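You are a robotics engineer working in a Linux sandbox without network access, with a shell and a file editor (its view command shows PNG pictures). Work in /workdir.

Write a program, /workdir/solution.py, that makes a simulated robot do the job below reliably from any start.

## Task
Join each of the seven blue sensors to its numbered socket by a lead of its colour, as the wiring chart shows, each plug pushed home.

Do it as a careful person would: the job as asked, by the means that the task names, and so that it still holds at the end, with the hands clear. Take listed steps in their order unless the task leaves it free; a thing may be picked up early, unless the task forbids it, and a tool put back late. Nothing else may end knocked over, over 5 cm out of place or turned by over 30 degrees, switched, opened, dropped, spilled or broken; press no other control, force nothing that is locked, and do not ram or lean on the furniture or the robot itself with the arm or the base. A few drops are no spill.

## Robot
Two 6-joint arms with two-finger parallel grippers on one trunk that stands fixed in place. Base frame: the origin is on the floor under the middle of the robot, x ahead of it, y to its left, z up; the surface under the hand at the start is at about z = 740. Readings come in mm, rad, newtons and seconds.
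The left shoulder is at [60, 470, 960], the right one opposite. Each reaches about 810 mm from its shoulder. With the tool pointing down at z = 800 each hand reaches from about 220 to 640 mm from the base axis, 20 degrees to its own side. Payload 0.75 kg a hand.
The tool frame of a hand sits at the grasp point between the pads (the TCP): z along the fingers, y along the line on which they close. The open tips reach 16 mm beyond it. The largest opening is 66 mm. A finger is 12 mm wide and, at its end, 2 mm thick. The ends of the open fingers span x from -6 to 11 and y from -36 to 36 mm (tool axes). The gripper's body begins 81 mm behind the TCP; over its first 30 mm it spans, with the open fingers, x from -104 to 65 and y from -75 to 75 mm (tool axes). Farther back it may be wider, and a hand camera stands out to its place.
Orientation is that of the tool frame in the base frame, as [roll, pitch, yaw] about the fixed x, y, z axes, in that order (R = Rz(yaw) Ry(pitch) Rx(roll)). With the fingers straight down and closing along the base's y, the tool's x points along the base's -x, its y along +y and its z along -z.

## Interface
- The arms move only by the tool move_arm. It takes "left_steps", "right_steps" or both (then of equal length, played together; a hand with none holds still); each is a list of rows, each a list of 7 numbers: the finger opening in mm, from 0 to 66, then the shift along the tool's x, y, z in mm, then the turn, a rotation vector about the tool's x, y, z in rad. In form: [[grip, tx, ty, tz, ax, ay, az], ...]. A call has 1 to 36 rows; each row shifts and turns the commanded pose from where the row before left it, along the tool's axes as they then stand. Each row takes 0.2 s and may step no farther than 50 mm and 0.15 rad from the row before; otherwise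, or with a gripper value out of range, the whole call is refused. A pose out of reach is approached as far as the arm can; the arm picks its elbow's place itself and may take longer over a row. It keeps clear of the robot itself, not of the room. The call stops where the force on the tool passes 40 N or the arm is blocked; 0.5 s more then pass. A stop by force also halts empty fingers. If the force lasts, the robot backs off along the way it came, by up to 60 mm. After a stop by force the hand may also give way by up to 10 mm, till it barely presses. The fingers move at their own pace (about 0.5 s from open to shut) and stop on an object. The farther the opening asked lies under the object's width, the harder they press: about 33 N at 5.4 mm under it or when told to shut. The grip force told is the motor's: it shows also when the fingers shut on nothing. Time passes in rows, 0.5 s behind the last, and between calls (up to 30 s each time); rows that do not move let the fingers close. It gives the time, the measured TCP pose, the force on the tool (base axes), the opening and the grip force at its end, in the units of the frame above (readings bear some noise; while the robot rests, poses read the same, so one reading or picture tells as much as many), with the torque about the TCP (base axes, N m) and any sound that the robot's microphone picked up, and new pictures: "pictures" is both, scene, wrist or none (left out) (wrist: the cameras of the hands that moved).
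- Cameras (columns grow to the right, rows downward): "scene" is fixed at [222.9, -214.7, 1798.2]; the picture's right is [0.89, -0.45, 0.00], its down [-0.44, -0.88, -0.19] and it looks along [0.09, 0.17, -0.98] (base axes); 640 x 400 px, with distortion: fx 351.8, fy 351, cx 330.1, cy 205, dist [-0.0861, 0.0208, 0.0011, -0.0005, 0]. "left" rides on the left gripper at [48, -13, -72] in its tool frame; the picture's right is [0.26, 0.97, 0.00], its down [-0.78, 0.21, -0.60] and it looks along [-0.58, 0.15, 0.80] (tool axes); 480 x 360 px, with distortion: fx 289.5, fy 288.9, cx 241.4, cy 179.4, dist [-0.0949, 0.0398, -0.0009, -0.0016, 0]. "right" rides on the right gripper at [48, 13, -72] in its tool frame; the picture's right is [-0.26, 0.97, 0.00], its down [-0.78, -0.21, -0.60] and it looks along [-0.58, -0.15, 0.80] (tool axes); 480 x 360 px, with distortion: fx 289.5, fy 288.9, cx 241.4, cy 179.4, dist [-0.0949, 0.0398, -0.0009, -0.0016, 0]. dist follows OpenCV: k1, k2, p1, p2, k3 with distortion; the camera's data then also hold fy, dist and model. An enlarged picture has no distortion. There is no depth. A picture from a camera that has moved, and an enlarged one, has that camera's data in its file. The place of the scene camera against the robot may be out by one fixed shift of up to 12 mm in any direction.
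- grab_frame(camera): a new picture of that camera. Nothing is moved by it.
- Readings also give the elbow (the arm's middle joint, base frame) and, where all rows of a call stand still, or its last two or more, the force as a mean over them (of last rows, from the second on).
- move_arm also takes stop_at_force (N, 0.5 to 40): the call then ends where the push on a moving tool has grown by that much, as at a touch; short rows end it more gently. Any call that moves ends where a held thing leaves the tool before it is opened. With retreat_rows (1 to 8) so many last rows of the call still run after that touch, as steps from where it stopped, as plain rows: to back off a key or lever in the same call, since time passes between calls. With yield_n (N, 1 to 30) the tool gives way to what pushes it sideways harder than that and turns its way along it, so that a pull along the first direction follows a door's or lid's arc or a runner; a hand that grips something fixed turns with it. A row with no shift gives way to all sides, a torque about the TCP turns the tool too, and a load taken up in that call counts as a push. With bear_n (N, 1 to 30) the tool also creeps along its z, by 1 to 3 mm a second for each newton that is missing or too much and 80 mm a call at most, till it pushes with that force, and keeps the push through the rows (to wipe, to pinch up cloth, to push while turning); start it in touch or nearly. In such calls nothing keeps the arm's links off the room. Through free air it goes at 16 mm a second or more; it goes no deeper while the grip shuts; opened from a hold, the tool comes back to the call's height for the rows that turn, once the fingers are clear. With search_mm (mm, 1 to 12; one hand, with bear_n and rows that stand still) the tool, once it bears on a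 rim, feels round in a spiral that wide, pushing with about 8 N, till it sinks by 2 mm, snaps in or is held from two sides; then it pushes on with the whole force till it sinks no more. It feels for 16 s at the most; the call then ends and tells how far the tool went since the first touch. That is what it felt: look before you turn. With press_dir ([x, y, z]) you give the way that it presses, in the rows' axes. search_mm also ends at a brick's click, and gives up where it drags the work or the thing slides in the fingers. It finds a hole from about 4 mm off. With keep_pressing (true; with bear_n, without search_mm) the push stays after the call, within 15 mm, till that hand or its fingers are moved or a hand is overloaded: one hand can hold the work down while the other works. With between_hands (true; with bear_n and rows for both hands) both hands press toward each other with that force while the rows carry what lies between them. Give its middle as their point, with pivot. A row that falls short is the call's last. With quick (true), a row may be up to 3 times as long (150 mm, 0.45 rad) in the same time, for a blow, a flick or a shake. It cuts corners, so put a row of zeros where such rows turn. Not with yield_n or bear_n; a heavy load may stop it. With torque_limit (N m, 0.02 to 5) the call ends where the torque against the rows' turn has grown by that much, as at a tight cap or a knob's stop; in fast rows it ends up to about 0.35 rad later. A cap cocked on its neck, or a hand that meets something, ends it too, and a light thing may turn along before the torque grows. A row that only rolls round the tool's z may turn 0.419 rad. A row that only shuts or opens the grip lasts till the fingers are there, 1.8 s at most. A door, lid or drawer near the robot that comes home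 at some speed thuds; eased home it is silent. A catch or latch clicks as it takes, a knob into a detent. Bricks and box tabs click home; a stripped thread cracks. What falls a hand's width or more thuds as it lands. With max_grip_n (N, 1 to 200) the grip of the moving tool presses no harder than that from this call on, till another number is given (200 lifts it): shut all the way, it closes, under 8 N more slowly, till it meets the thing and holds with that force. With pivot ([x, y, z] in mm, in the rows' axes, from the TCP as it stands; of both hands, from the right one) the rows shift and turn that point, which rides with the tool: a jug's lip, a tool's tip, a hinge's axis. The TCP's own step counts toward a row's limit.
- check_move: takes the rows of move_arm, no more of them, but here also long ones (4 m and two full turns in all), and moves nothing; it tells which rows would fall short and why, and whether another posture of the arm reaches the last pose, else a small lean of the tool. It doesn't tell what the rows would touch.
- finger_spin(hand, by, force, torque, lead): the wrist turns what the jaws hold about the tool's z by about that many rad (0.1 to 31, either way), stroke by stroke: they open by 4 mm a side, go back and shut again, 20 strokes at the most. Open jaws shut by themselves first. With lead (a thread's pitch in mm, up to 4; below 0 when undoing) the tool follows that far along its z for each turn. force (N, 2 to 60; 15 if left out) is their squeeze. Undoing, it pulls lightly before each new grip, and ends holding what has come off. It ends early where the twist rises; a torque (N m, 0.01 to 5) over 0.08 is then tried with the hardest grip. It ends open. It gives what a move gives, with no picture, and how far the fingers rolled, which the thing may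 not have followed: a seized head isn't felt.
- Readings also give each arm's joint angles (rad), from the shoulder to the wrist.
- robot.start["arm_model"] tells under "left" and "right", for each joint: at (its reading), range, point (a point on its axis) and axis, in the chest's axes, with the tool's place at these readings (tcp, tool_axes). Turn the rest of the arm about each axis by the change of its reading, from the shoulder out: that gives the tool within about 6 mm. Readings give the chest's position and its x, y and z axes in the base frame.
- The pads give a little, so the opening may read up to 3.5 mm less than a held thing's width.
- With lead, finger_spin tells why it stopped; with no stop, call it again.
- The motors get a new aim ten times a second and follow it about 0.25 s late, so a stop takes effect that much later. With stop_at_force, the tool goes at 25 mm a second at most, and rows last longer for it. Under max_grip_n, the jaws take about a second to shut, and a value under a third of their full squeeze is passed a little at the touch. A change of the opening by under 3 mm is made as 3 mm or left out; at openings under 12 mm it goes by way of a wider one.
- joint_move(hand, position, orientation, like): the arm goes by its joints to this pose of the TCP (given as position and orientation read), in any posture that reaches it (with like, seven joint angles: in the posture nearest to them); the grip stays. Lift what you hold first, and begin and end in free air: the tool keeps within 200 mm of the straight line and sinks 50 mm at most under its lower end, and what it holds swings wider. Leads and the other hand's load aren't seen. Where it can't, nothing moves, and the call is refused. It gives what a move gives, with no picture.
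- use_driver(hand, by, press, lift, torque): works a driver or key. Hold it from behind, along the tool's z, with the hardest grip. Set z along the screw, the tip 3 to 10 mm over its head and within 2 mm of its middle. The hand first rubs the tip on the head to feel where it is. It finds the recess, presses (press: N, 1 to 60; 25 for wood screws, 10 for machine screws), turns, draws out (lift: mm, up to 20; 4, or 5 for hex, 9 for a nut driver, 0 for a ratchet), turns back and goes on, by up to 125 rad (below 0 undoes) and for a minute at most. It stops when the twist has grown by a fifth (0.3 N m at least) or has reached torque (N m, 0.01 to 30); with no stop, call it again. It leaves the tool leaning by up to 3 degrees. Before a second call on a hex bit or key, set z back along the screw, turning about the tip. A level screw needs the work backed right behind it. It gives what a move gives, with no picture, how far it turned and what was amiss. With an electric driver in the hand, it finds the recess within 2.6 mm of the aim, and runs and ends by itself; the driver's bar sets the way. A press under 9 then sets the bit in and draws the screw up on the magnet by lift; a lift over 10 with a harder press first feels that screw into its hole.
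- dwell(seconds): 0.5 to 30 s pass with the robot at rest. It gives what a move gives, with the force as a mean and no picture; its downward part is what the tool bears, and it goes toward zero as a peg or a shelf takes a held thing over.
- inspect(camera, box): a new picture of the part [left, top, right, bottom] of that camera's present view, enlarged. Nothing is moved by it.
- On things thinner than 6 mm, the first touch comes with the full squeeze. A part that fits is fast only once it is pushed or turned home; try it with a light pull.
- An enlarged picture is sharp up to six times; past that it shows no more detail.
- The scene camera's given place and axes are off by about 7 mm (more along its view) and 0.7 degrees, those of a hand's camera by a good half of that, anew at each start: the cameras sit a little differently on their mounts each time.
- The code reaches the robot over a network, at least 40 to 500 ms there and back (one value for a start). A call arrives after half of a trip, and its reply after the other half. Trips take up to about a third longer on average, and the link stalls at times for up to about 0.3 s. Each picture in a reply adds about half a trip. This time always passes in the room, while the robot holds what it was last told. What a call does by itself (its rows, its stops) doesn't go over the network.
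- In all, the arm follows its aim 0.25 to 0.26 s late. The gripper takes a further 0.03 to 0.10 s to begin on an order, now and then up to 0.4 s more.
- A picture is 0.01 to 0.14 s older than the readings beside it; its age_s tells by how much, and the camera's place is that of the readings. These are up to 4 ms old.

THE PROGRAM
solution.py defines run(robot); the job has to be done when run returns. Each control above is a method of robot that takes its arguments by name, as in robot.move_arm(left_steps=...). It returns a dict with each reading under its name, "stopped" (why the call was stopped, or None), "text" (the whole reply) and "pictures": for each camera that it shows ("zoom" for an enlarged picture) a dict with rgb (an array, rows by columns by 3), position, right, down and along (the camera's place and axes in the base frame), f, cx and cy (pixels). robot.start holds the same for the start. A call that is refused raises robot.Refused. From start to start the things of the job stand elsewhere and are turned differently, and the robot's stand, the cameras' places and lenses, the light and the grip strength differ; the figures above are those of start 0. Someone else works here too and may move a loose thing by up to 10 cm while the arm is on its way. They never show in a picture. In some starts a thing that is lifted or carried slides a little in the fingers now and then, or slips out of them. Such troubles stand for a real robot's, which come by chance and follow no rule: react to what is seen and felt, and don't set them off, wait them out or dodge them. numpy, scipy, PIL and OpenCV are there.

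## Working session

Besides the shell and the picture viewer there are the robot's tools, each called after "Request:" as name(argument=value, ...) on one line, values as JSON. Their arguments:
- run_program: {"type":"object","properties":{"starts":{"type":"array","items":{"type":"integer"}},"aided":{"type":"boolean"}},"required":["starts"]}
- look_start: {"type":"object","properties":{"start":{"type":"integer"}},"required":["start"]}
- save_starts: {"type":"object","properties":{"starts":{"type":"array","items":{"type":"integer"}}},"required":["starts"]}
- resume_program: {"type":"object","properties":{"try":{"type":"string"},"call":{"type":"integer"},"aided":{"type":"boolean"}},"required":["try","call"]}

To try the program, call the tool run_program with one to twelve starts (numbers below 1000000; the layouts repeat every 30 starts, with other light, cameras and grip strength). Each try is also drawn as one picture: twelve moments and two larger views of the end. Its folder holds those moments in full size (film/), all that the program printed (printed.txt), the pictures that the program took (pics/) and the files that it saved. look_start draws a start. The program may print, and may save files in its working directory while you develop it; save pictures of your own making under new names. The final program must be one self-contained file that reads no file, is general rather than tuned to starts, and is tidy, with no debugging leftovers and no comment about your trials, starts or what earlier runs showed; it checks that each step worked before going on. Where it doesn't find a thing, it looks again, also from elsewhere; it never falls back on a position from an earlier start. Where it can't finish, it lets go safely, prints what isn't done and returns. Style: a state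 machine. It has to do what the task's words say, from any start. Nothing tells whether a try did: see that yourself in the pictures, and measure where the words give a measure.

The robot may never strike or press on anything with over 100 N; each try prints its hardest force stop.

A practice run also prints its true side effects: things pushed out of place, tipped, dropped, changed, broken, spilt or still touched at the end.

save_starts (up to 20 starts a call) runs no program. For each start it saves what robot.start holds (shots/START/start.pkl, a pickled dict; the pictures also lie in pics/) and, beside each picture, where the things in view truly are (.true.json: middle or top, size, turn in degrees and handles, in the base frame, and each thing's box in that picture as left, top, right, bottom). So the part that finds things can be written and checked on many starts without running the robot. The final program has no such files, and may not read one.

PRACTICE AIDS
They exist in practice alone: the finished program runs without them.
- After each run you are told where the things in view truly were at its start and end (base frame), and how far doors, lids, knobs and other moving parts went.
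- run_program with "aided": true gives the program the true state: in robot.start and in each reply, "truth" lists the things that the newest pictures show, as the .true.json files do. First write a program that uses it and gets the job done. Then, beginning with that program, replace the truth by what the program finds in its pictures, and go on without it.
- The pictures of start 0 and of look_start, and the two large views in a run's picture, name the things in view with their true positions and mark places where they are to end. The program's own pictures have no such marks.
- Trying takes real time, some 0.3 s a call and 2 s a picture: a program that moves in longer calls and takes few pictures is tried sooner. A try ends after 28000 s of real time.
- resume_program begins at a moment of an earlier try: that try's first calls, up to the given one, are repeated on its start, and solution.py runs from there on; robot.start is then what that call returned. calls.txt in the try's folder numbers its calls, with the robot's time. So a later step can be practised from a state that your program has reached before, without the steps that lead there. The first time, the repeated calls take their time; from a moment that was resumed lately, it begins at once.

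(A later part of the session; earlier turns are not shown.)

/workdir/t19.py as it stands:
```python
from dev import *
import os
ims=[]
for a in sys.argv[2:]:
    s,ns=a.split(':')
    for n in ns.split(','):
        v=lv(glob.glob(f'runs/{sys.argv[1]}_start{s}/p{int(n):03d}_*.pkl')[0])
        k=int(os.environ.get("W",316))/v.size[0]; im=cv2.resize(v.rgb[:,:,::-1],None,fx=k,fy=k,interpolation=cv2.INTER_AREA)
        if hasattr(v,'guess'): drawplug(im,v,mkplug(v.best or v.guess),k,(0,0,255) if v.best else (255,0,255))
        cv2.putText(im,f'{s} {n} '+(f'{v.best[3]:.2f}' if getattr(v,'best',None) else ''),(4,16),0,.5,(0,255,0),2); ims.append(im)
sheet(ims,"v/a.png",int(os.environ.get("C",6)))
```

Request:
run_program(starts=[215,230,231,232,233,234,235,236,237,238,239,240])

```text
start 215: the program ran to its end; ended at 1754 s after 923 calls; force stops 0; side effects: none; picture: runs/061_start215/film.png
truly, at the start (base frame, mm): yellow sensor lead middle [268.0, 257.0, 743.0]; yellow plug middle [252.0, 142.0, 747.0], turned -9.0 degrees; yellow plug middle [292.0, 143.0, 747.0], turned -165.0 degrees; yellow sensor lead middle [319.0, -331.0, 745.0]; yellow plug middle [257.0, -232.0, 747.0], turned -161.0 degrees; yellow plug middle [295.0, -219.0, 747.0], turned 19.0 degrees; orange sensor lead middle [288.0, 154.0, 747.0]; orange plug middle [233.0, 62.0, 747.0], turned 18.0 degrees; orange plug middle [271.0, 75.0, 747.0], turned -161.0 degrees; black sensor lead middle [345.0, -428.0, 743.0]; black plug middle [322.0, -314.0, 747.0], turned -179.0 degrees; black plug middle [362.0, -312.0, 747.0], turned 4.0 degrees; orange sensor lead middle [441.0, 249.0, 743.0]; orange plug middle [407.0, 138.0, 747.0], turned -8.0 degrees; orange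 plug middle [447.0, 133.0, 747.0], turned 174.0 degrees; black sensor lead middle [538.0, 224.0, 743.0]
truly, at the end (base frame, mm): yellow sensor lead middle [425.0, -205.0, 912.0]; yellow plug middle [485.0, -232.0, 811.0], turned -22.0 degrees; yellow plug middle [369.0, -188.0, 797.0], turned -137.0 degrees; yellow sensor lead middle [431.0, -15.0, 909.0]; yellow plug middle [369.0, -56.0, 797.0], turned -107.0 degrees; yellow plug middle [485.0, 32.0, 811.0], turned -107.0 degrees; orange sensor lead middle [446.0, -178.0, 891.0]; orange plug middle [369.0, -232.0, 797.0], turned 31.0 degrees; orange plug middle [485.0, -145.0, 811.0], turned 128.0 degrees; black sensor lead middle [414.0, -158.0, 908.0]; black plug middle [369.0, -100.0, 797.0], turned -101.0 degrees; black plug middle [485.0, -188.0, 811.0], turned 84.0 degrees; orange sensor lead middle [422.0, -88.0, 908.0]; orange plug middle [485.0, -56.0, 811.0], turned -21.0 degrees; orange plug middle [369.0, -144.0, 797.0], turned -105.0 degrees; black sensor lead middle [421.0, -63.0, 909.0]
TEST {1: 'hang', 4: 'sensor'}
plug_sensor: the right hand doesn't hold the lead
take_hanging: the hanging plug isn't seen at rest
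take_hanging: the hanging plug isn't seen at rest
pick_up: the left hand doesn't hold the lead
done [2, 3, 1, 0, 4, 5, 6] t1754#923 1754

start 230: the program ran to its end; ended at 1634 s after 998 calls; force stops 0; side effects: none; picture: runs/061_start230/film.png
truly, at the start (base frame, mm): yellow sensor lead middle [390.0, 314.0, 743.0]; yellow plug middle [334.0, 212.0, 747.0], turned -20.0 degrees; yellow plug middle [372.0, 199.0, 747.0], turned 162.0 degrees; yellow sensor lead middle [319.0, -275.0, 743.0]; yellow plug middle [348.0, -162.0, 747.0], turned -25.0 degrees; yellow plug middle [385.0, -179.0, 747.0], turned -24.0 degrees; orange sensor lead middle [461.0, 332.0, 743.0]; orange plug middle [424.0, 222.0, 747.0], turned -10.0 degrees; orange plug middle [464.0, 216.0, 747.0], turned 172.0 degrees; black sensor lead middle [493.0, -379.0, 743.0]; black plug middle [431.0, -279.0, 747.0], turned -159.0 degrees; black plug middle [469.0, -267.0, 747.0], turned 22.0 degrees; orange sensor lead middle [524.0, 287.0, 743.0]; orange plug middle [508.0, 172.0, 747.0], turned 1.0 degrees; orange plug middle [548.0, 173.0, 747.0], turned -177.0 degrees; black sensor lead middle [669.0, 320.0, 743.0]
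truly, at the end (base frame, mm): yellow sensor lead middle [507.0, 57.0, 897.0]; yellow plug middle [469.0, -6.0, 797.0], turned 85.0 degrees; yellow plug middle [585.0, 82.0, 811.0], turned -71.0 degrees; yellow sensor lead middle [535.0, -124.0, 900.0]; yellow plug middle [469.0, -138.0, 797.0], turned -102.0 degrees; yellow plug middle [585.0, -182.0, 811.0], turned 71.0 degrees; orange sensor lead middle [521.0, -143.0, 912.0]; orange plug middle [585.0, -94.0, 811.0], turned -91.0 degrees; orange plug middle [469.0, -182.0, 797.0], turned -106.0 degrees; black sensor lead middle [548.0, 30.0, 896.0]; black plug middle [585.0, -50.0, 811.0], turned 69.0 degrees; black plug middle [469.0, 38.0, 797.0], turned 70.0 degrees; orange sensor lead middle [530.0, -58.0, 911.0]; orange plug middle [585.0, -6.0, 811.0], turned -33.0 degrees; orange plug middle [469.0, -94.0, 797.0], turned -115.0 degrees; black sensor lead middle [544.0, -71.0, 900.0]
TEST {1: 'carry', 4: 'hang'}
hang_lead: the left hand doesn't hold the lead
pick_up: the arm was stopped (stopped in row 4 (left hand): the held thing left the tool; the commanded pose is now the measured one)
hand_over: the right arm can't reach there
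hand_over: the right arm can't reach there
hand_over: the right arm can't reach there
hand_over: the right arm can't reach there
done [2, 1, 3, 0, 4, 5, 6] t1634#998 1650

start 231: the program ran to its end; ended at 1974 s after 871 calls; force stops 0; side effects: none; picture: runs/061_start231/film.png
truly, at the start (base frame, mm): yellow sensor lead middle [273.0, 403.0, 744.0]; yellow plug middle [213.0, 306.0, 747.0], turned -18.0 degrees; yellow plug middle [260.0, 284.0, 748.0], turned 35.0 degrees; yellow sensor lead middle [321.0, -313.0, 743.0]; yellow plug middle [274.0, -207.0, 747.0], turned -167.0 degrees; yellow plug middle [313.0, -197.0, 747.0], turned 15.0 degrees; orange sensor lead middle [280.0, 276.0, 745.0]; orange plug middle [231.0, 176.0, 747.0], turned 16.0 degrees; orange plug middle [268.0, 192.0, 747.0], turned -156.0 degrees; black sensor lead middle [395.0, -312.0, 743.0]; black plug middle [391.0, -196.0, 747.0], turned 172.0 degrees; black plug middle [430.0, -201.0, 747.0], turned -7.0 degrees; orange sensor lead middle [323.0, 375.0, 745.0]; orange plug middle [361.0, 271.0, 747.0], turned 33.0 degrees; orange plug middle [402.0, 284.0, 747.0], turned 35.0 degrees; black sensor lead middle [426.0, 382.0, 743.0]
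truly, at the end (base frame, mm): yellow sensor lead middle [429.0, -37.0, 899.0]; yellow plug middle [485.0, -83.0, 811.0], turned 17.0 degrees; yellow plug middle [369.0, -38.0, 797.0], turned -108.0 degrees; yellow sensor lead middle [426.0, 145.0, 911.0]; yellow plug middle [485.0, 182.0, 811.0], turned 58.0 degrees; yellow plug middle [369.0, 94.0, 797.0], turned 102.0 degrees; orange sensor lead middle [447.0, -49.0, 857.0]; orange plug middle [485.0, 6.0, 811.0], turned -164.0 degrees; orange plug middle [369.0, -82.0, 797.0], turned 53.0 degrees; black sensor lead middle [430.0, 99.0, 912.0]; black plug middle [485.0, 50.0, 811.0], turned 20.0 degrees; black plug middle [369.0, 138.0, 797.0], turned 117.0 degrees; orange sensor lead middle [443.0, 28.0, 903.0]; orange plug middle [370.0, 6.0, 797.0], turned 103.0 degrees; orange plug middle [485.0, 94.0, 811.0], turned -101.0 degrees; black sensor lead middle [440.0, 22.0, 906.0]
TEST {3: 'sensor', 5: 'hang'}
plug_sensor: the left hand doesn't hold the lead
take_hanging: the hanging plug isn't seen at rest
take_hanging: the hanging plug isn't seen at rest
take_hanging: the hanging plug isn't seen at rest
done [3, 2, 1, 0, 4, 5, 6] t1972#871 1842

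start 232: the program ran to its end; ended at 1739 s after 1028 calls; force stops 2, the hardest at 44 N; side effects: none; picture: runs/061_start232/film.png
truly, at the start (base frame, mm): yellow sensor lead middle [279.0, 217.0, 743.0]; yellow plug middle [275.0, 101.0, 747.0], turned 7.0 degrees; yellow plug middle [315.0, 107.0, 747.0], turned -171.0 degrees; yellow sensor lead middle [386.0, -379.0, 743.0]; yellow plug middle [312.0, -289.0, 747.0], turned -155.0 degrees; yellow plug middle [349.0, -269.0, 747.0], turned 33.0 degrees; orange sensor lead middle [413.0, 301.0, 744.0]; orange plug middle [366.0, 191.0, 747.0], turned -15.0 degrees; orange plug middle [395.0, 194.0, 747.0], turned -25.0 degrees; black sensor lead middle [399.0, -441.0, 746.0]; black plug middle [418.0, -325.0, 747.0], turned 163.0 degrees; black plug middle [459.0, -342.0, 748.0], turned -180.0 degrees; orange sensor lead middle [458.0, 255.0, 744.0]; orange plug middle [443.0, 147.0, 747.0], turned -173.0 degrees; orange plug middle [483.0, 136.0, 747.0], turned -174.0 degrees; black sensor lead middle [571.0, 280.0, 743.0]
truly, at the end (base frame, mm): yellow sensor lead middle [473.0, -212.0, 913.0]; yellow plug middle [535.0, -232.0, 811.0], turned -34.0 degrees; yellow plug middle [419.0, -188.0, 797.0], turned -132.0 degrees; yellow sensor lead middle [478.0, -6.0, 910.0]; yellow plug middle [534.0, 32.0, 811.0], turned 79.0 degrees; yellow plug middle [419.0, -56.0, 797.0], turned 77.0 degrees; orange sensor lead middle [505.0, -104.0, 865.0]; orange plug middle [420.0, -144.0, 797.0], turned 70.0 degrees; orange plug middle [535.0, -56.0, 811.0], turned 69.0 degrees; black sensor lead middle [479.0, -42.0, 908.0]; black plug middle [420.0, -12.0, 797.0], turned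 -95.0 degrees; black plug middle [535.0, -100.0, 811.0], turned 75.0 degrees; orange sensor lead middle [477.0, -189.0, 911.0]; orange plug middle [419.0, -232.0, 797.0], turned 73.0 degrees; orange plug middle [535.0, -144.0, 811.0], turned 72.0 degrees; black sensor lead middle [477.0, -144.0, 910.0]
TEST {3: 'hang', 6: 'hand_over'}
plug_sensor: the arm was stopped (stopped in row 11 (right hand): the arm was blocked; the commanded pose is now the measured one)
hang_lead: the arm was stopped (stopped in row 5 (right hand): the force on the tool passed its limit at 40 N (the readings are from after the stop); the commanded pose is now the measured one)
hang_lead: the arm was stopped (stopped in row 4 (right hand): the force on the tool passed its limit at 44 N (the readings are from after the stop); the commanded pose is now the measured one)
plug_sensor: the plug has shifted in the fingers
hand_over: the hanging plug isn't seen at rest
hand_over: the hanging plug isn't seen at rest
hand_over: the hanging plug isn't seen at rest
hand_over: the hanging plug isn't seen at rest
done [2, 1, 3, 4, 0, 5, 6] t1738#1028 1701

start 233: the program ran to its end; ended at 2079 s after 993 calls; force stops 0; side effects: none; picture: runs/061_start233/film.png
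truly, at the start (base frame, mm): yellow sensor lead middle [321.0, 347.0, 743.0]; yellow plug middle [293.0, 233.0, 747.0], turned -7.0 degrees; yellow plug middle [333.0, 233.0, 747.0], turned -10.0 degrees; yellow sensor lead middle [317.0, -313.0, 743.0]; yellow plug middle [276.0, -204.0, 747.0], turned -170.0 degrees; yellow plug middle [315.0, -197.0, 747.0], turned 12.0 degrees; orange sensor lead middle [420.0, 370.0, 743.0]; orange plug middle [388.0, 262.0, 747.0], turned -6.0 degrees; orange plug middle [418.0, 252.0, 747.0], turned 174.0 degrees; black sensor lead middle [470.0, -383.0, 743.0]; black plug middle [423.0, -277.0, 747.0], turned -166.0 degrees; black plug middle [461.0, -267.0, 747.0], turned 15.0 degrees; orange sensor lead middle [510.0, 396.0, 746.0]; orange plug middle [460.0, 293.0, 747.0], turned 159.0 degrees; orange plug middle [496.0, 280.0, 747.0], turned 162.0 degrees; black sensor lead middle [520.0, 352.0, 744.0]
truly, at the end (base frame, mm): yellow sensor lead middle [456.0, 127.0, 893.0]; yellow plug middle [419.0, 44.0, 797.0], turned 88.0 degrees; yellow plug middle [535.0, 132.0, 811.0], turned 80.0 degrees; yellow sensor lead middle [482.0, 129.0, 912.0]; yellow plug middle [535.0, 88.0, 811.0], turned 47.0 degrees; yellow plug middle [419.0, 132.0, 797.0], turned 106.0 degrees; orange sensor lead middle [444.0, 50.0, 827.0]; orange plug middle [420.0, -44.0, 797.0], turned 135.0 degrees; orange plug middle [535.0, 44.0, 811.0], turned 74.0 degrees; black sensor lead middle [486.0, 56.0, 910.0]; black plug middle [419.0, 88.0, 797.0], turned -94.0 degrees; black plug middle [535.0, 0.0, 811.0], turned -125.0 degrees; orange sensor lead middle [483.0, -84.0, 909.0]; orange plug middle [420.0, -132.0, 797.0], turned 78.0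 degrees; orange plug middle [535.0, -45.0, 811.0], turned 132.0 degrees; black sensor lead middle [467.0, -76.0, 887.0]
TEST {2: 'sensor', 4: 'sensor'}
plug_sensor: the left hand doesn't hold the lead
plug_sensor: the left hand doesn't hold the lead
take_hanging: the hanging plug isn't seen at rest
take_hanging: the right hand doesn't hold the lead
done [4, 3, 2, 1, 0, 5, 6] t2079#993 2023

start 234: the program ran to its end; ended at 1610 s after 948 calls; force stops 0; side effects: none; picture: runs/061_start234/film.png
truly, at the start (base frame, mm): yellow sensor lead middle [319.0, 314.0, 743.0]; yellow plug middle [290.0, 202.0, 747.0], turned -5.0 degrees; yellow plug middle [330.0, 199.0, 747.0], turned 176.0 degrees; yellow sensor lead middle [282.0, -291.0, 743.0]; yellow plug middle [290.0, -175.0, 747.0], turned 165.0 degrees; yellow plug middle [328.0, -185.0, 747.0], turned -13.0 degrees; orange sensor lead middle [380.0, 374.0, 743.0]; orange plug middle [379.0, 258.0, 747.0], turned 9.0 degrees; orange plug middle [419.0, 264.0, 747.0], turned -170.0 degrees; black sensor lead middle [377.0, -379.0, 743.0]; black plug middle [404.0, -266.0, 747.0], turned 156.0 degrees; black plug middle [441.0, -282.0, 747.0], turned -22.0 degrees; orange sensor lead middle [476.0, 344.0, 743.0]; orange plug middle [456.0, 230.0, 747.0], turned -1.0 degrees; orange plug middle [496.0, 230.0, 747.0], turned -179.0 degrees; black sensor lead middle [597.0, 354.0, 743.0]
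truly, at the end (base frame, mm): yellow sensor lead middle [464.0, -126.0, 910.0]; yellow plug middle [535.0, -132.0, 811.0], turned -108.0 degrees; yellow plug middle [419.0, -88.0, 797.0], turned -150.0 degrees; yellow sensor lead middle [484.0, 89.0, 911.0]; yellow plug middle [535.0, 132.0, 811.0], turned 52.0 degrees; yellow plug middle [419.0, 44.0, 797.0], turned 100.0 degrees; orange sensor lead middle [453.0, 37.0, 852.0]; orange plug middle [419.0, -44.0, 797.0], turned 86.0 degrees; orange plug middle [535.0, 44.0, 811.0], turned -83.0 degrees; black sensor lead middle [490.0, 70.0, 902.0]; black plug middle [420.0, 88.0, 797.0], turned -119.0 degrees; black plug middle [535.0, 0.0, 811.0], turned -85.0 degrees; orange sensor lead middle [484.0, -103.0, 910.0]; orange plug middle [535.0, -44.0, 811.0], turned -47.0 degrees; orange plug middle [420.0, -132.0, 797.0], turned -103.0 degrees; black sensor lead middle [495.0, -19.0, 902.0]
TEST {2: 'carry', 5: 'hang'}
hang_lead: the right hand doesn't hold the lead
hand_over: the right arm can't reach there
hand_over: the right arm can't reach there
hand_over: the right arm can't reach there
hand_over: the right arm can't reach there
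done [4, 5, 3, 2, 1, 6, 0] t1610#948 1641

start 235: the program ran to its end; ended at 1750 s after 971 calls; force stops 0; side effects: none; picture: runs/061_start235/film.png
truly, at the start (base frame, mm): yellow sensor lead middle [443.0, 122.0, 746.0]; yellow plug middle [361.0, 45.0, 747.0], turned -40.0 degrees; yellow plug middle [392.0, 19.0, 747.0], turned 141.0 degrees; yellow sensor lead middle [346.0, -371.0, 743.0]; yellow plug middle [339.0, -254.0, 747.0], turned 173.0 degrees; yellow plug middle [378.0, -259.0, 747.0], turned -6.0 degrees; orange sensor lead middle [419.0, 222.0, 743.0]; orange plug middle [417.0, 107.0, 747.0], turned 4.0 degrees; orange plug middle [456.0, 113.0, 747.0], turned -170.0 degrees; black sensor lead middle [535.0, -503.0, 743.0]; black plug middle [480.0, -401.0, 747.0], turned -162.0 degrees; black plug middle [518.0, -388.0, 747.0], turned 19.0 degrees; orange sensor lead middle [505.0, 234.0, 743.0]; orange plug middle [504.0, 118.0, 747.0], turned 5.0 degrees; orange plug middle [543.0, 125.0, 747.0], turned -170.0 degrees; black sensor lead middle [603.0, 206.0, 743.0]
truly, at the end (base frame, mm): yellow sensor lead middle [551.0, -87.0, 902.0]; yellow plug middle [585.0, -19.0, 811.0], turned -59.0 degrees; yellow plug middle [469.0, -106.0, 797.0], turned -110.0 degrees; yellow sensor lead middle [527.0, -256.0, 912.0]; yellow plug middle [469.0, -238.0, 797.0], turned -146.0 degrees; yellow plug middle [585.0, -282.0, 811.0], turned -28.0 degrees; orange sensor lead middle [527.0, -154.0, 911.0]; orange plug middle [585.0, -106.0, 811.0], turned -12.0 degrees; orange plug middle [469.0, -194.0, 797.0], turned -119.0 degrees; black sensor lead middle [500.0, -141.0, 851.0]; black plug middle [470.0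, -62.0, 797.0], turned -105.0 degrees; black plug middle [585.0, -150.0, 811.0], turned 87.0 degrees; orange sensor lead middle [525.0, -242.0, 912.0]; orange plug middle [469.0, -282.0, 797.0], turned 76.0 degrees; orange plug middle [585.0, -194.0, 811.0], turned 132.0 degrees; black sensor lead middle [525.0, -184.0, 910.0]
TEST {2: 'carry', 6: 'hang'}
hang_lead: the left hand doesn't hold the lead
take_hanging: the right hand doesn't hold the lead
done [0, 1, 2, 3, 4, 5, 6] t1749#971 1572

start 236: the program ran to its end; ended at 1533 s after 854 calls; force stops 0; side effects: none; picture: runs/061_start236/film.png
truly, at the start (base frame, mm): yellow sensor lead middle [347.0, 380.0, 749.0]; yellow plug middle [277.0, 294.0, 748.0], turned -31.0 degrees; yellow plug middle [308.0, 274.0, 747.0], turned -16.0 degrees; yellow sensor lead middle [315.0, -219.0, 743.0]; yellow plug middle [303.0, -104.0, 747.0], turned 175.0 degrees; yellow plug middle [343.0, -107.0, 747.0], turned -3.0 degrees; orange sensor lead middle [400.0, 350.0, 744.0]; orange plug middle [375.0, 237.0, 747.0], turned 176.0 degrees; orange plug middle [422.0, 236.0, 747.0], turned -180.0 degrees; black sensor lead middle [460.0, -348.0, 743.0]; black plug middle [402.0, -247.0, 747.0], turned -161.0 degrees; black plug middle [440.0, -234.0, 747.0], turned 21.0 degrees; orange sensor lead middle [467.0, 356.0, 743.0]; orange plug middle [455.0, 238.0, 747.0], turned -2.0 degrees; orange plug middle [494.0, 246.0, 747.0], turned -176.0 degrees; black sensor lead middle [598.0, 340.0, 743.0]
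truly, at the end (base frame, mm): yellow sensor lead middle [504.0, 42.0, 866.0]; yellow plug middle [535.0, 132.0, 811.0], turned 110.0 degrees; yellow plug middle [420.0, 44.0, 797.0], turned -73.0 degrees; yellow sensor lead middle [490.0, -66.0, 892.0]; yellow plug middle [535.0, -132.0, 811.0], turned 173.0 degrees; yellow plug middle [419.0, -88.0, 797.0], turned 73.0 degrees; orange sensor lead middle [485.0, -103.0, 909.0]; orange plug middle [419.0, -132.0, 797.0], turned 75.0 degrees; orange plug middle [535.0, -44.0, 811.0], turned 135.0 degrees; black sensor lead middle [449.0, 8.0, 841.0]; black plug middle [535.0, 0.0, 811.0], turned 16.0 degrees; black plug middle [420.0, 88.0, 797.0], turned 125.0 degrees; orange sensor lead middle [490.0, -36.0, 893.0]; orange plug middle [535.0, 44.0, 811.0], turned -112.0 degrees; orange plug middle [420.0, -44.0, 797.0], turned -127.0 degrees; black sensor lead middle [494.0, -16.0, 900.0]
TEST {1: 'hang', 6: 'sensor'}
take_hanging: the left hand doesn't hold the lead
plug_sensor: the right hand doesn't hold the lead
done [3, 2, 1, 0, 4, 5, 6] t1533#854 1603

start 237: the program ran to its end; ended at 1211 s after 627 calls; force stops 0; side effects: io orange lead2 b on the floor; io orange lead2 a is still touched; picture: runs/061_start237/film.png
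truly, at the start (base frame, mm): yellow sensor lead middle [314.0, 388.0, 743.0]; yellow plug middle [273.0, 279.0, 747.0], turned -11.0 degrees; yellow plug middle [312.0, 272.0, 747.0], turned -14.0 degrees; yellow sensor lead middle [310.0, -306.0, 743.0]; yellow plug middle [272.0, -196.0, 747.0], turned -172.0 degrees; yellow plug middle [312.0, -190.0, 747.0], turned 10.0 degrees; orange sensor lead middle [291.0, 302.0, 750.0]; orange plug middle [291.0, 188.0, 747.0], turned 11.0 degrees; orange plug middle [330.0, 196.0, 747.0], turned 11.0 degrees; black sensor lead middle [446.0, -341.0, 744.0]; black plug middle [411.0, -229.0, 747.0], turned -172.0 degrees; black plug middle [442.0, -228.0, 747.0], turned -169.0 degrees; orange sensor lead middle [412.0, 393.0, 743.0]; orange plug middle [443.0, 281.0, 747.0], turned 24.0 degrees; orange plug middle [479.0, 298.0, 747.0], turned -154.0 degrees; black sensor lead middle [630.0, 324.0, 743.0]
truly, at the end (base frame, mm): yellow sensor lead middle [321.0, 391.0, 743.0]; yellow plug middle [273.0, 279.0, 747.0], turned -176.0 degrees; yellow plug middle [345.0, 276.0, 747.0], turned 179.0 degrees; yellow sensor lead middle [499.0, -60.0, 884.0]; yellow plug middle [535.0, -132.0, 811.0], turned 84.0 degrees; yellow plug middle [419.0, -88.0, 797.0], turned 50.0 degrees; orange sensor lead middle [217.0, -46.0, 52.0]; black sensor lead middle [496.0, 68.0, 903.0]; black plug middle [420.0, 88.0, 797.0], turned -85.0 degrees; black plug middle [535.0, 0.0, 811.0], turned -119.0 degrees; orange sensor lead middle [482.0, -95.0, 911.0]; orange plug middle [419.0, -132.0, 797.0], turned 72.0 degrees; orange plug middle [535.0, -44.0, 811.0], turned 131.0 degrees; black sensor lead middle [496.0, -11.0, 895.0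]; black plug middle [420.0, 0.0, 797.0], turned 91.0 degrees; black plug middle [535.0, -88.0, 811.0], turned 150.0 degrees
TEST {2: 'hang', 5: 'carry'}
take_hanging: the left hand doesn't hold the lead
choose_lead: no lead of the next colour is within reach
choose_lead: no lead of the next colour is within reach
choose_lead: no lead of the next colour is within reach
Not done: the leads of the sensors [1, 2, 3] from the left
done [3, 4, 5, 6] t1210#627 1601

start 238: the program ran to its end; ended at 1612 s after 947 calls; force stops 0; side effects: none; picture: runs/061_start238/film.png
truly, at the start (base frame, mm): yellow sensor lead middle [283.0, 165.0, 743.0]; yellow plug middle [277.0, 49.0, 747.0], turned 6.0 degrees; yellow plug middle [316.0, 54.0, 747.0], turned -172.0 degrees; yellow sensor lead middle [293.0, -368.0, 743.0]; yellow plug middle [274.0, -253.0, 747.0], turned 179.0 degrees; yellow plug middle [314.0, -254.0, 747.0], turned 0.0 degrees; orange sensor lead middle [383.0, 287.0, 743.0]; orange plug middle [360.0, 173.0, 747.0], turned -2.0 degrees; orange plug middle [400.0, 173.0, 747.0], turned 180.0 degrees; black sensor lead middle [472.0, -436.0, 743.0]; black plug middle [436.0, -325.0, 747.0], turned -172.0 degrees; black plug middle [475.0, -319.0, 747.0], turned 9.0 degrees; orange sensor lead middle [443.0, 237.0, 743.0]; orange plug middle [438.0, 121.0, 747.0], turned 7.0 degrees; orange plug middle [478.0, 127.0, 747.0], turned -171.0 degrees; black sensor lead middle [519.0, 272.0, 743.0]
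truly, at the end (base frame, mm): yellow sensor lead middle [485.0, -31.0, 908.0]; yellow plug middle [535.0, 32.0, 811.0], turned -41.0 degrees; yellow plug middle [420.0, -56.0, 797.0], turned -104.0 degrees; yellow sensor lead middle [500.0, 67.0, 869.0]; yellow plug middle [535.0, -12.0, 811.0], turned 85.0 degrees; yellow plug middle [419.0, 32.0, 797.0], turned 68.0 degrees; orange sensor lead middle [475.0, -151.0, 870.0]; orange plug middle [535.0, -144.0, 811.0], turned -20.0 degrees; orange plug middle [419.0, -232.0, 797.0], turned -131.0 degrees; black sensor lead middle [498.0, -107.0, 895.0]; black plug middle [535.0, -188.0, 811.0], turned 85.0 degrees; black plug middle [419.0, -100.0, 797.0], turned 65.0 degrees; orange sensor lead middle [477.0, -104.0, 912.0]; orange plug middle [419.0, -144.0, 797.0], turned 80.0 degrees; orange plug middle [535.0, -56.0, 811.0], turned 136.0 degrees; black sensor lead middle [483.0, -50.0, 910.0]
TEST {3: 'sensor', 4: 'socket'}
plug_sensor: the plug has shifted in the fingers
plug_socket: the right hand doesn't hold the lead
done [0, 1, 2, 3, 4, 5, 6] t1612#947 1632

start 239: the program ran to its end; ended at 1651 s after 952 calls; force stops 0; side effects: none; picture: runs/061_start239/film.png
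truly, at the start (base frame, mm): yellow sensor lead middle [309.0, 271.0, 743.0]; yellow plug middle [329.0, 157.0, 747.0], turned -179.0 degrees; yellow sensor lead middle [296.0, -341.0, 743.0]; yellow plug middle [306.0, -225.0, 747.0], turned 164.0 degrees; yellow plug middle [344.0, -236.0, 747.0], turned -14.0 degrees; orange sensor lead middle [370.0, 309.0, 743.0]; orange plug middle [372.0, 194.0, 747.0], turned 10.0 degrees; orange plug middle [411.0, 201.0, 747.0], turned -168.0 degrees; black sensor lead middle [425.0, -379.0, 743.0]; black plug middle [415.0, -263.0, 747.0], turned 174.0 degrees; black plug middle [455.0, -266.0, 747.0], turned -4.0 degrees; orange sensor lead middle [468.0, 301.0, 743.0]; orange plug middle [457.0, 185.0, 747.0], turned 3.0 degrees; orange plug middle [497.0, 189.0, 747.0], turned -175.0 degrees; black sensor lead middle [591.0, 310.0, 743.0]; black plug middle [592.0, 195.0, 747.0], turned 10.0 degrees
truly, at the end (base frame, mm): yellow sensor lead middle [494.0, 9.0, 900.0]; yellow plug middle [420.0, -6.0, 797.0], turned 105.0 degrees; yellow plug middle [535.0, 82.0, 811.0], turned -82.0 degrees; yellow sensor lead middle [447.0, -207.0, 881.0]; yellow plug middle [419.0, -138.0, 797.0], turned -126.0 degrees; yellow plug middle [535.0, -183.0, 811.0], turned 162.0 degrees; orange sensor lead middle [471.0, -131.0, 909.0]; orange plug middle [535.0, -94.0, 811.0], turned -19.0 degrees; orange plug middle [419.0, -182.0, 797.0], turned -121.0 degrees; black sensor lead middle [462.0, -99.0, 907.0]; black plug middle [419.0, -50.0, 797.0], turned -84.0 degrees; black plug middle [535.0, -138.0, 811.0], turned 84.0 degrees; orange sensor lead middle [492.0, -76.0, 841.0]; orange plug middle [535.0, -6.0, 811.0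], turned -83.0 degrees; orange plug middle [419.0, -94.0, 797.0], turned 169.0 degrees; black sensor lead middle [486.0, 14.0, 906.0]
TEST {1: 'socket', 6: 'sensor'}
plug_socket: the right hand doesn't hold the lead
take_hanging: the hanging plug isn't seen at rest
take_hanging: the hanging plug isn't seen at rest
done [1, 2, 3, 0, 4, 5, 6] t1651#952 1543

start 240: the program ran to its end; ended at 1814 s after 912 calls; force stops 1, the hardest at 40 N; side effects: none; picture: runs/061_start240/film.png
truly, at the start (base frame, mm): yellow sensor lead middle [324.0, 121.0, 743.0]; yellow plug middle [277.0, 15.0, 747.0], turned -15.0 degrees; yellow plug middle [316.0, 6.0, 747.0], turned 167.0 degrees; yellow sensor lead middle [401.0, -426.0, 743.0]; yellow plug middle [343.0, -329.0, 747.0], turned -152.0 degrees; yellow plug middle [378.0, -310.0, 747.0], turned 28.0 degrees; orange sensor lead middle [298.0, 254.0, 743.0]; orange plug middle [273.0, 141.0, 747.0], turned -4.0 degrees; orange plug middle [313.0, 139.0, 747.0], turned 178.0 degrees; black sensor lead middle [471.0, -478.0, 743.0]; black plug middle [412.0, -378.0, 747.0], turned -160.0 degrees; black plug middle [450.0, -364.0, 747.0], turned 21.0 degrees; orange sensor lead middle [400.0, 264.0, 743.0]; orange plug middle [450.0, 159.0, 747.0], turned 35.0 degrees; orange plug middle [483.0, 183.0, 747.0], turned -143.0 degrees; black sensor lead middle [570.0, 229.0, 743.0]
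truly, at the end (base frame, mm): yellow sensor lead middle [476.0, 15.0, 904.0]; yellow plug middle [419.0, -56.0, 797.0], turned 105.0 degrees; yellow plug middle [535.0, 32.0, 811.0], turned 74.0 degrees; yellow sensor lead middle [478.0, 21.0, 901.0]; yellow plug middle [420.0, 32.0, 797.0], turned -105.0 degrees; yellow plug middle [535.0, -12.0, 811.0], turned -84.0 degrees; orange sensor lead middle [508.0, -205.0, 868.0]; orange plug middle [419.0, -232.0, 797.0], turned 137.0 degrees; orange plug middle [535.0, -144.0, 811.0], turned 55.0 degrees; black sensor lead middle [504.0, -103.0, 888.0]; black plug middle [535.0, -188.0, 811.0], turned 86.0 degrees; black plug middle [419.0, -100.0, 797.0], turned 48.0 degrees; orange sensor lead middle [491.0, -128.0, 904.0]; orange plug middle [534.0, -56.0, 812.0], turned -50.0 degrees; orange plug middle [421.0, -143.0, 797.0], turned -101.0 degrees; black sensor lead middle [486.0, -38.0, 906.0]
TEST {1: 'socket', 4: 'sensor'}
plug_socket: the right hand doesn't hold the lead
hang_lead: the arm was stopped (stopped in row 12 (right hand): the force on the tool passed its limit at 40 N (the readings are from after the stop); the commanded pose is now the measured one)
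plug_sensor: the left hand doesn't hold the lead
done [2, 3, 1, 4, 0, 5, 6] t1813#912 1739
```

```bash
cd /workdir && for f in runs/04[5-9]_*/log.txt runs/05*/log.txt; do awk -v f=$f '/^== /{st=$2} /^shut/{last=$0} /SETBACK.*(doesn.t hold|held thing)/{print f, st, $0, "<<", last}' $f; done | sed 's/runs.//; s/.log.txt//; s/SETBACK the//; s/stopped in row//; s/; the commanded.*one)//' | cut -c1-200
```

```text
048_start96 plug_sensor  arm was stopped ( 2 (right hand): the held thing left the tool | l [383.0 142.0 973.0] 2.5 r [524.0 -32.0 809.0] 0.0 << shut left 2.5 [-61.4 -0.53 15.8] [0.98 0.00 -0.18]
048_start96 take_hanging  right hand doesn't hold the lead | l [261.0 1.00 1271.0] 2.5 r [304.0 0.00 941.0] 0.0 << shut left 2.5 [-61.4 -0.53 15.8] [0.98 0.00 -0.18]
049_start116 hang_lead  arm was stopped ( 7 (left hand): the held thing left the tool | l [514.0 287.0 1065.0] 0.0 r [-151.0 -245.0 1092.0] 28.4 << shut left 12.9 [24.5 2.2 30.7] [-0.82 -0.01 -0.58]
058_start1025 plug_sensor  right hand doesn't hold the lead | l [355.0 126.0 974.0] 2.6 r [493.0 -27.0 823.0] 0.0 << shut right 13.1 [28.0 -0.13 21.4] [-0.84 -0.00 -0.55]
058_start1027 pick_up  arm was stopped ( 4 (left hand): the held thing left the tool | l [386.0 86.0 813.0] 0.0 r [-142.0 -255.0 1087.0] 28.3 << shut left 3.1 [-57.9 4.1 30.3] [0.98 0.02 -0.18]
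059_start201 pick_up  right hand doesn't hold the lead | l [-150.0 228.0 1084.0] 28.1 r [546.0 -227.0 760.0] 0.0 << shut left 13.0 [27.9 -0.35 21.7] [-0.85 -0.00 -0.53]
059_start207 pick_up  right hand doesn't hold the lead | l [-142.0 246.0 1088.0] 7.3 r [423.0 -288.0 767.0] 0.0 << 
059_start207 pick_up  right hand doesn't hold the lead | l [-142.0 246.0 1088.0] 7.3 r [458.0 -283.0 767.0] 0.0 << 
```

```bash
cd /workdir && for s in 230 234; do ./ev 061_start$s | grep -B12 -A22 -m1 "can't reach" | cut -c1-140; echo; done
```

```text
survey 0.0 s091 y0.87 y0.87 o0.86 b0.85 o0.84 b0.70 y0.61 y0.41 b0.38
CHOSE 4 right 0.0 0.0  left 66.0 orange [466.6 190.1 747.2] [80.0 0.00 0.00] 22 129
== pick_up t874#543
shut left 2.8 [-63.8 -0.24 21.2] [0.99 -0.00 -0.17]
== hang_lead t903#557
== take_hanging t931#562
NOTE TEST SLIP
take 0.1 [0.82 0.57 0.00]
shut right 13.0 [29.0 1.00 20.9] [-0.84 -0.00 -0.54]
== plug_sensor t990#595
== hand_over t1030#619
take 0.0 [0.94 0.34 0.00]
SETBACK the right arm can't reach there | l [391.0 -91.0 1007.0] 2.8 r [327.0 -124.0 1005.0] 44.0    p114
== recover t1049#633
== hand_over t1049#633
take 0.0 [0.94 0.34 0.00]
SETBACK the right arm can't reach there | l [394.0 -88.0 1009.0] 2.8 r [332.0 -121.0 1006.0] 44.0    p121
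== recover t1062#646
== hand_over t1062#646
take 0.0 [0.94 0.34 0.00]
SETBACK the right arm can't reach there | l [391.0 -92.0 1009.0] 2.8 r [328.0 -124.0 1007.0] 44.0    p128
== recover t1074#659
== hand_over t1074#659
take 0.0 [0.94 0.34 0.00]
SETBACK the right arm can't reach there | l [394.0 -88.0 1009.0] 2.8 r [330.0 -123.0 1006.0] 44.0    p135
== recover t1086#672
== unplug t1092#674
NOTE t1098#675 move_arm None ['heard: thud']
shut right 13.3 [31.0 0.60 22.3] [-0.83 -0.00 -0.55]
NOTE t1124#692 move_arm None ['heard: pop']
== hang_lead t1126#694
== take_hanging t1139#697
take 0.0 [0.00 -1.00 0.00]
shut left 2.2 [-62.8 0.73 16.6] [0.98 -0.00 -0.18]
== plug_sensor t1156#709

survey 0.2 s107 y0.92 y0.91 y0.90 y0.88 o0.68 y0.61 b0.53 y0.49 o0.48 b0.47 b0.44 b0.41 b0.37
CHOSE 6 right 0.2 0.2  left 66.0 yellow [326.9 179.6 747.2] [80.0 0.00 0.00] 22 79
== pick_up t1038#610
shut left 2.9 [-62.4 -1.7 21.0] [0.98 0.00 -0.18]
== hang_lead t1074#626
== take_hanging t1096#630
NOTE TEST SLIP
take 0.0 [0.82 0.57 0.00]
shut right 13.3 [29.1 -0.21 21.8] [-0.84 0.00 -0.54]
== plug_sensor t1140#657
== hand_over t1181#680
take 0.0 [0.94 0.34 0.00]
SETBACK the right arm can't reach there | l [335.0 -127.0 1003.0] 2.9 r [270.0 -159.0 1002.0] 44.3    p129
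== recover t1210#698
== hand_over t1210#698
take 0.0 [0.94 0.34 0.00]
SETBACK the right arm can't reach there | l [337.0 -124.0 1002.0] 2.9 r [272.0 -158.0 1000.0] 44.3    p137
== recover t1226#713
== hand_over t1226#713
take 0.0 [0.94 0.34 0.00]
SETBACK the right arm can't reach there | l [336.0 -125.0 1010.0] 2.9 r [272.0 -157.0 1003.0] 44.3    p145
== recover t1242#728
== hand_over t1242#728
take 0.0 [0.94 0.34 0.00]
SETBACK the right arm can't reach there | l [336.0 -127.0 1007.0] 2.9 r [272.0 -159.0 1008.0] 44.3    p153
== recover t1258#743
== unplug t1264#745
NOTE t1268#746 move_arm None ['heard: thud']
shut right 13.3 [27.3 -0.16 22.2] [-0.84 -0.00 -0.55]
NOTE t1296#765 move_arm None ['heard: pop']
== hang_lead t1298#767
== take_hanging t1313#770
take 0.0 [0.00 -1.00 0.00]
shut left 2.5 [-62.6 -1.19 16.0] [0.98 0.00 -0.18]
== plug_sensor t1336#785
```

```bash
cd /workdir && awk '/== hand_over t1030/,/== recover/' runs/061_start230/log.txt | cut -c1-150; awk '/== hand_over t1181/,/== recover/' runs/061_start234/log.txt | grep -v cand| cut -c1-150; W=460 C=4 python3 t19.py 061 230:108,111,112,114 234:122,126,127,129
```

```text
== hand_over t1030#619
take 0.0 [0.94 0.34 0.00]
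   cand 1.0 0.16 0.02 [-1.5 -8.9 -9.2] [-0.02 -0.24 0.97]
   cand 1.5 0.16 0.02 [-1.5 -8.9 -9.2] [-0.02 -0.24 0.97]
   cand 1.5 0.11 0.0 [0.67 10.0 -10.5] [-0.11 -0.34 0.94]
   cand 0.7 0.15 0.02 [-1.5 -8.9 -9.2] [-0.02 -0.24 0.97]
   p108
   cand 1.0 0.3 0.07 [16.5 -9.2 -28.5] [0.30 -0.40 0.87]
   cand 1.0 0.26 0.04 [18.7 27.7 10.6] [0.03 -0.12 0.99]
   cand 1.0 0.16 0.02 [-4.9 -8.8 -7.6] [-0.06 -0.19 0.98]
   cand 1.5 0.28 0.05 [-4.0 17.5 12.1] [-0.15 -0.15 0.98]
   cand 1.5 0.27 0.04 [-9.6 -16.1 -19.2] [0.20 -0.45 0.87]
   cand 1.5 0.17 0.02 [-4.9 -8.8 -7.6] [-0.06 -0.19 0.98]
   cand 0.7 0.3 0.07 [16.5 -9.2 -28.5] [0.30 -0.40 0.87]
   cand 0.7 0.19 0.04 [19.2 28.0 6.0] [-0.04 -0.06 1.00]
   cand 0.7 0.16 0.02 [25.4 31.1 13.9] [-0.07 0.30 0.95]
   p109
   cand 1.0 0.4 0.5 [4.0 28.4 11.1] [0.07 -0.63 0.77]
   cand 1.0 0.35 0.06 [-4.5 -14.6 -22.9] [0.13 -0.48 0.87]
   cand 1.0 0.17 0.05 [17.4 -2.1 -30.8] [0.12 -0.23 0.97]
   cand 1.5 0.35 0.46 [4.0 28.4 11.1] [0.07 -0.63 0.77]
   cand 1.5 0.34 0.06 [-4.5 -14.6 -22.9] [0.13 -0.48 0.87]
   cand 1.5 0.27 0.01 [-27.0 -16.4 -28.1] [0.09 -0.01 1.00]
   cand 0.7 0.44 0.52 [4.0 28.4 11.1] [0.07 -0.63 0.77]
   cand 0.7 0.35 0.04 [15.9 -6.4 -32.6] [0.18 -0.37 0.91]
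   cand 0.7 0.19 0.03 [31.5 -5.8 -28.7] [-0.02 -0.51 0.86]
   p110
watch t1046#628 [393.9 -71.7 982.2] [0.07 -0.63 0.77] 0.52 [3.6 19.7 -24.9]
   cand 1.0 0.45 0.54 [4.1 28.1 11.3] [0.07 -0.63 0.77]
   cand 1.0 0.35 0.07 [-4.4 -14.5 -22.8] [0.13 -0.48 0.87]
   cand 1.0 0.19 0.05 [29.8 -6.1 -27.8] [-0.10 -0.51 0.85]
   cand 1.5 0.4 0.5 [4.2 28.1 11.3] [0.07 -0.63 0.77]
   cand 1.5 0.36 0.02 [-17.3 -16.8 -21.3] [0.12 -0.32 0.94]
   cand 1.5 0.28 0.02 [-25.8 -16.1 -29.1] [0.29 0.02 0.96]
   cand 0.7 0.46 0.56 [4.1 28.1 11.3] [0.07 -0.63 0.77]
   p111
watch t1049#630 [394.1 -72.1 982.3] [0.07 -0.63 0.77] 0.56 [3.6 19.4 -24.8]
SETBACK the right arm can't reach there | l [391.0 -91.0 1007.0] 2.8 r [327.0 -124.0 1005.0] 44.0
   p114
== recover t1049#633
== hand_over t1181#680
take 0.0 [0.94 0.34 0.00]
   p121
   p122
   p123
watch t1199#689 [335.9 -106.7 982.3] [0.05 -0.64 0.76] 0.44 [1.21 20.0 -21.6]
   p124
   p125
watch t1207#693 [336.5 -106.6 982.2] [0.04 -0.67 0.75] 0.59 [1.24 20.5 -21.3]
   p126
watch t1210#695 [336.5 -106.7 982.1] [0.04 -0.67 0.75] 0.54 [1.26 20.4 -21.2]
SETBACK the right arm can't reach there | l [335.0 -127.0 1003.0] 2.9 r [270.0 -159.0 1002.0] 44.3
   p129
== recover t1210#698
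```

View /workdir/v/a.png

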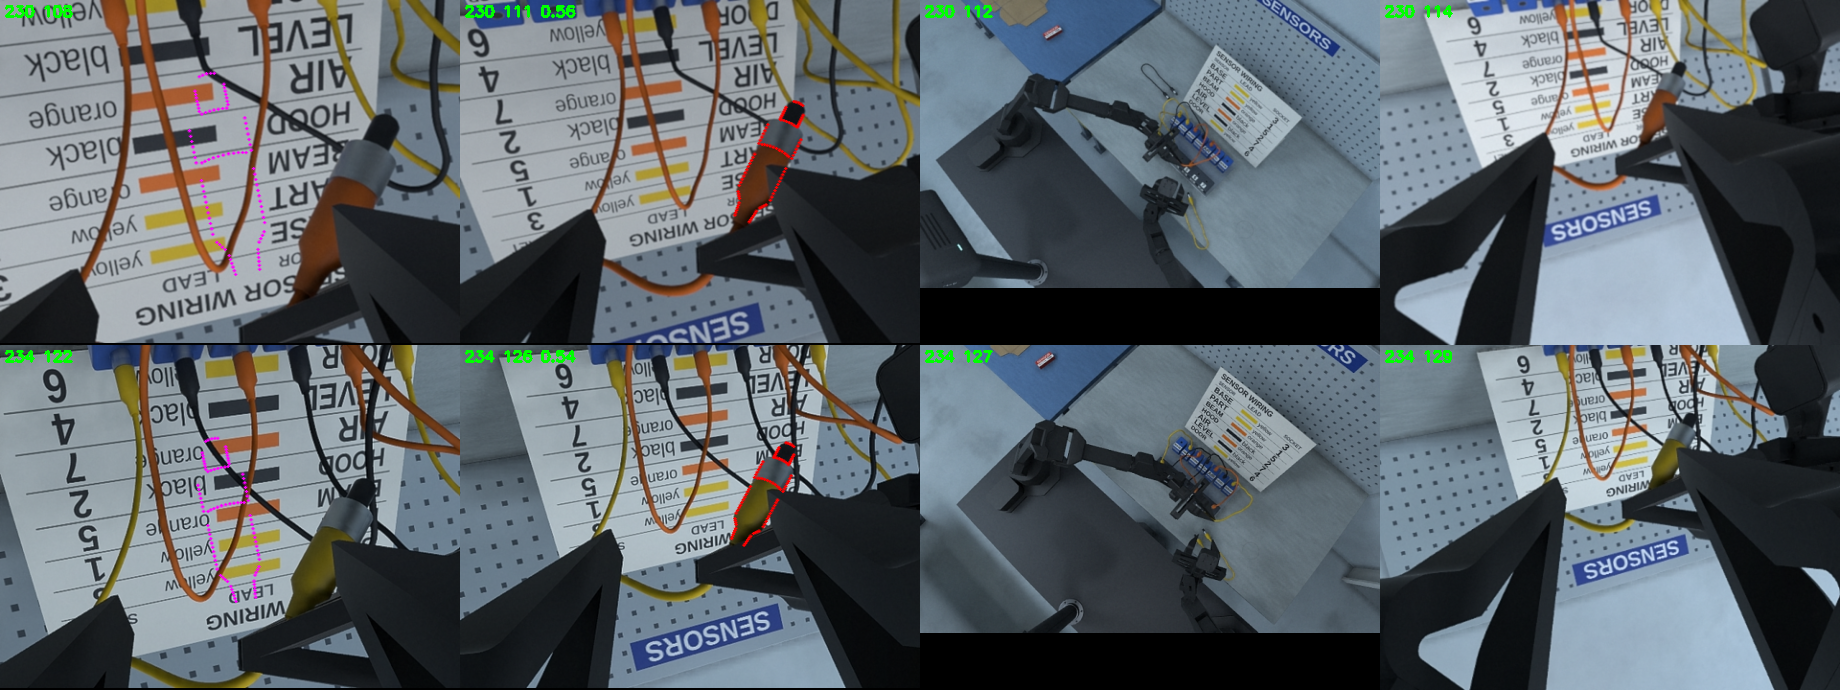

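```bash
cd /workdir && for s in 215 231 233 239 232; do echo $s; ./ev 061_start$s | grep  "SETBACK\|TEST\|lay_down" | cut -c1-170; done
```

```text
215
NOTE TEST SLIP
NOTE TEST SLIP
SETBACK the right hand doesn't hold the lead | l [343.0 7.0 974.0] 3.0 r [484.0 -143.0 838.0] 0.0    p101
SETBACK the hanging plug isn't seen at rest | l [234.0 3.0 1273.0] 3.0 r [169.0 -72.0 982.0] 44.0    p110
SETBACK the hanging plug isn't seen at rest | l [235.0 1.00 1271.0] 3.0 r [173.0 -75.0 975.0] 44.0    p118
== lay_down t1077#571
SETBACK the left hand doesn't hold the lead | l [216.0 69.0 760.0] 0.0 r [-138.0 -248.0 1085.0] 44.0    p122
231
NOTE TEST SLIP
SETBACK the left hand doesn't hold the lead | l [480.0 199.0 839.0] 0.0 r [337.0 42.0 975.0] 2.7    p072
SETBACK the hanging plug isn't seen at rest | l [166.0 65.0 981.0] 43.9 r [232.0 -4.0 1275.0] 2.7    p081
SETBACK the hanging plug isn't seen at rest | l [169.0 69.0 977.0] 43.9 r [233.0 -2.0 1271.0] 2.7    p089
== lay_down t968#431
NOTE TEST SLIP
SETBACK the hanging plug isn't seen at rest | l [297.0 143.0 974.0] 43.7 r [331.0 -1.00 1270.0] 13.4    p157
233
NOTE TEST SLIP
SETBACK the left hand doesn't hold the lead | l [534.0 41.0 838.0] 0.0 r [396.0 -113.0 970.0] 2.7    p057
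NOTE TEST SLIP
SETBACK the left hand doesn't hold the lead | l [537.0 131.0 840.0] 0.0 r [398.0 -25.0 969.0] 2.6    p110
SETBACK the hanging plug isn't seen at rest | l [367.0 -0.00 1269.0] 13.3 r [318.0 38.0 962.0] 43.6    p148
SETBACK the right hand doesn't hold the lead | l [366.0 2.0 1273.0] 13.3 r [372.0 39.0 956.0] 0.0    p171
== lay_down t1576#759
239
NOTE TEST SLIP
SETBACK the right hand doesn't hold the lead | l [-144.0 245.0 1083.0] 27.6 r [391.0 -92.0 942.0] 0.0    p039
SETBACK the hanging plug isn't seen at rest | l [313.0 146.0 975.0] 43.7 r [353.0 0.00 1271.0] 13.1    p048
SETBACK the hanging plug isn't seen at rest | l [314.0 144.0 984.0] 43.7 r [352.0 -1.00 1274.0] 13.1    p056
== lay_down t497#293
NOTE TEST SLIP
232
SETBACK the arm was stopped  | l [335.0 23.0 1081.0] 2.7 r [377.0 -96.0 979.0] 13.2    p015
SETBACK the arm was stopped  | l [300.0 48.0 1087.0] 2.5 r [313.0 -90.0 973.0] 13.2    p018
SETBACK the arm was stopped  | l [277.0 60.0 1090.0] 2.4 r [279.0 -90.0 974.0] 13.2    p021
SETBACK the plug has shifted in the fingers | l [525.0 123.0 947.0] 13.2 r [395.0 -112.0 973.0] 2.7    p053
NOTE TEST SLIP
SETBACK the hanging plug isn't seen at rest | l [338.0 -146.0 1005.0] 2.2 r [269.0 -175.0 1002.0] 44.0    p114
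SETBACK the hanging plug isn't seen at rest | l [341.0 -142.0 1003.0] 2.2 r [274.0 -173.0 1001.0] 44.0    p122
SETBACK the hanging plug isn't seen at rest | l [338.0 -145.0 1011.0] 2.2 r [273.0 -175.0 1004.0] 44.0    p130
SETBACK the hanging plug isn't seen at rest | l [339.0 -142.0 1006.0] 2.4 r [274.0 -174.0 1006.0] 44.0    p138
NOTE TEST SLIP
```

```bash
cd /workdir && W=460 C=4 python3 t19.py 061 215:107,108 231:78,79,154 233:145 239:45,46 232:13,14,15,111
```

```text
(no output)
```

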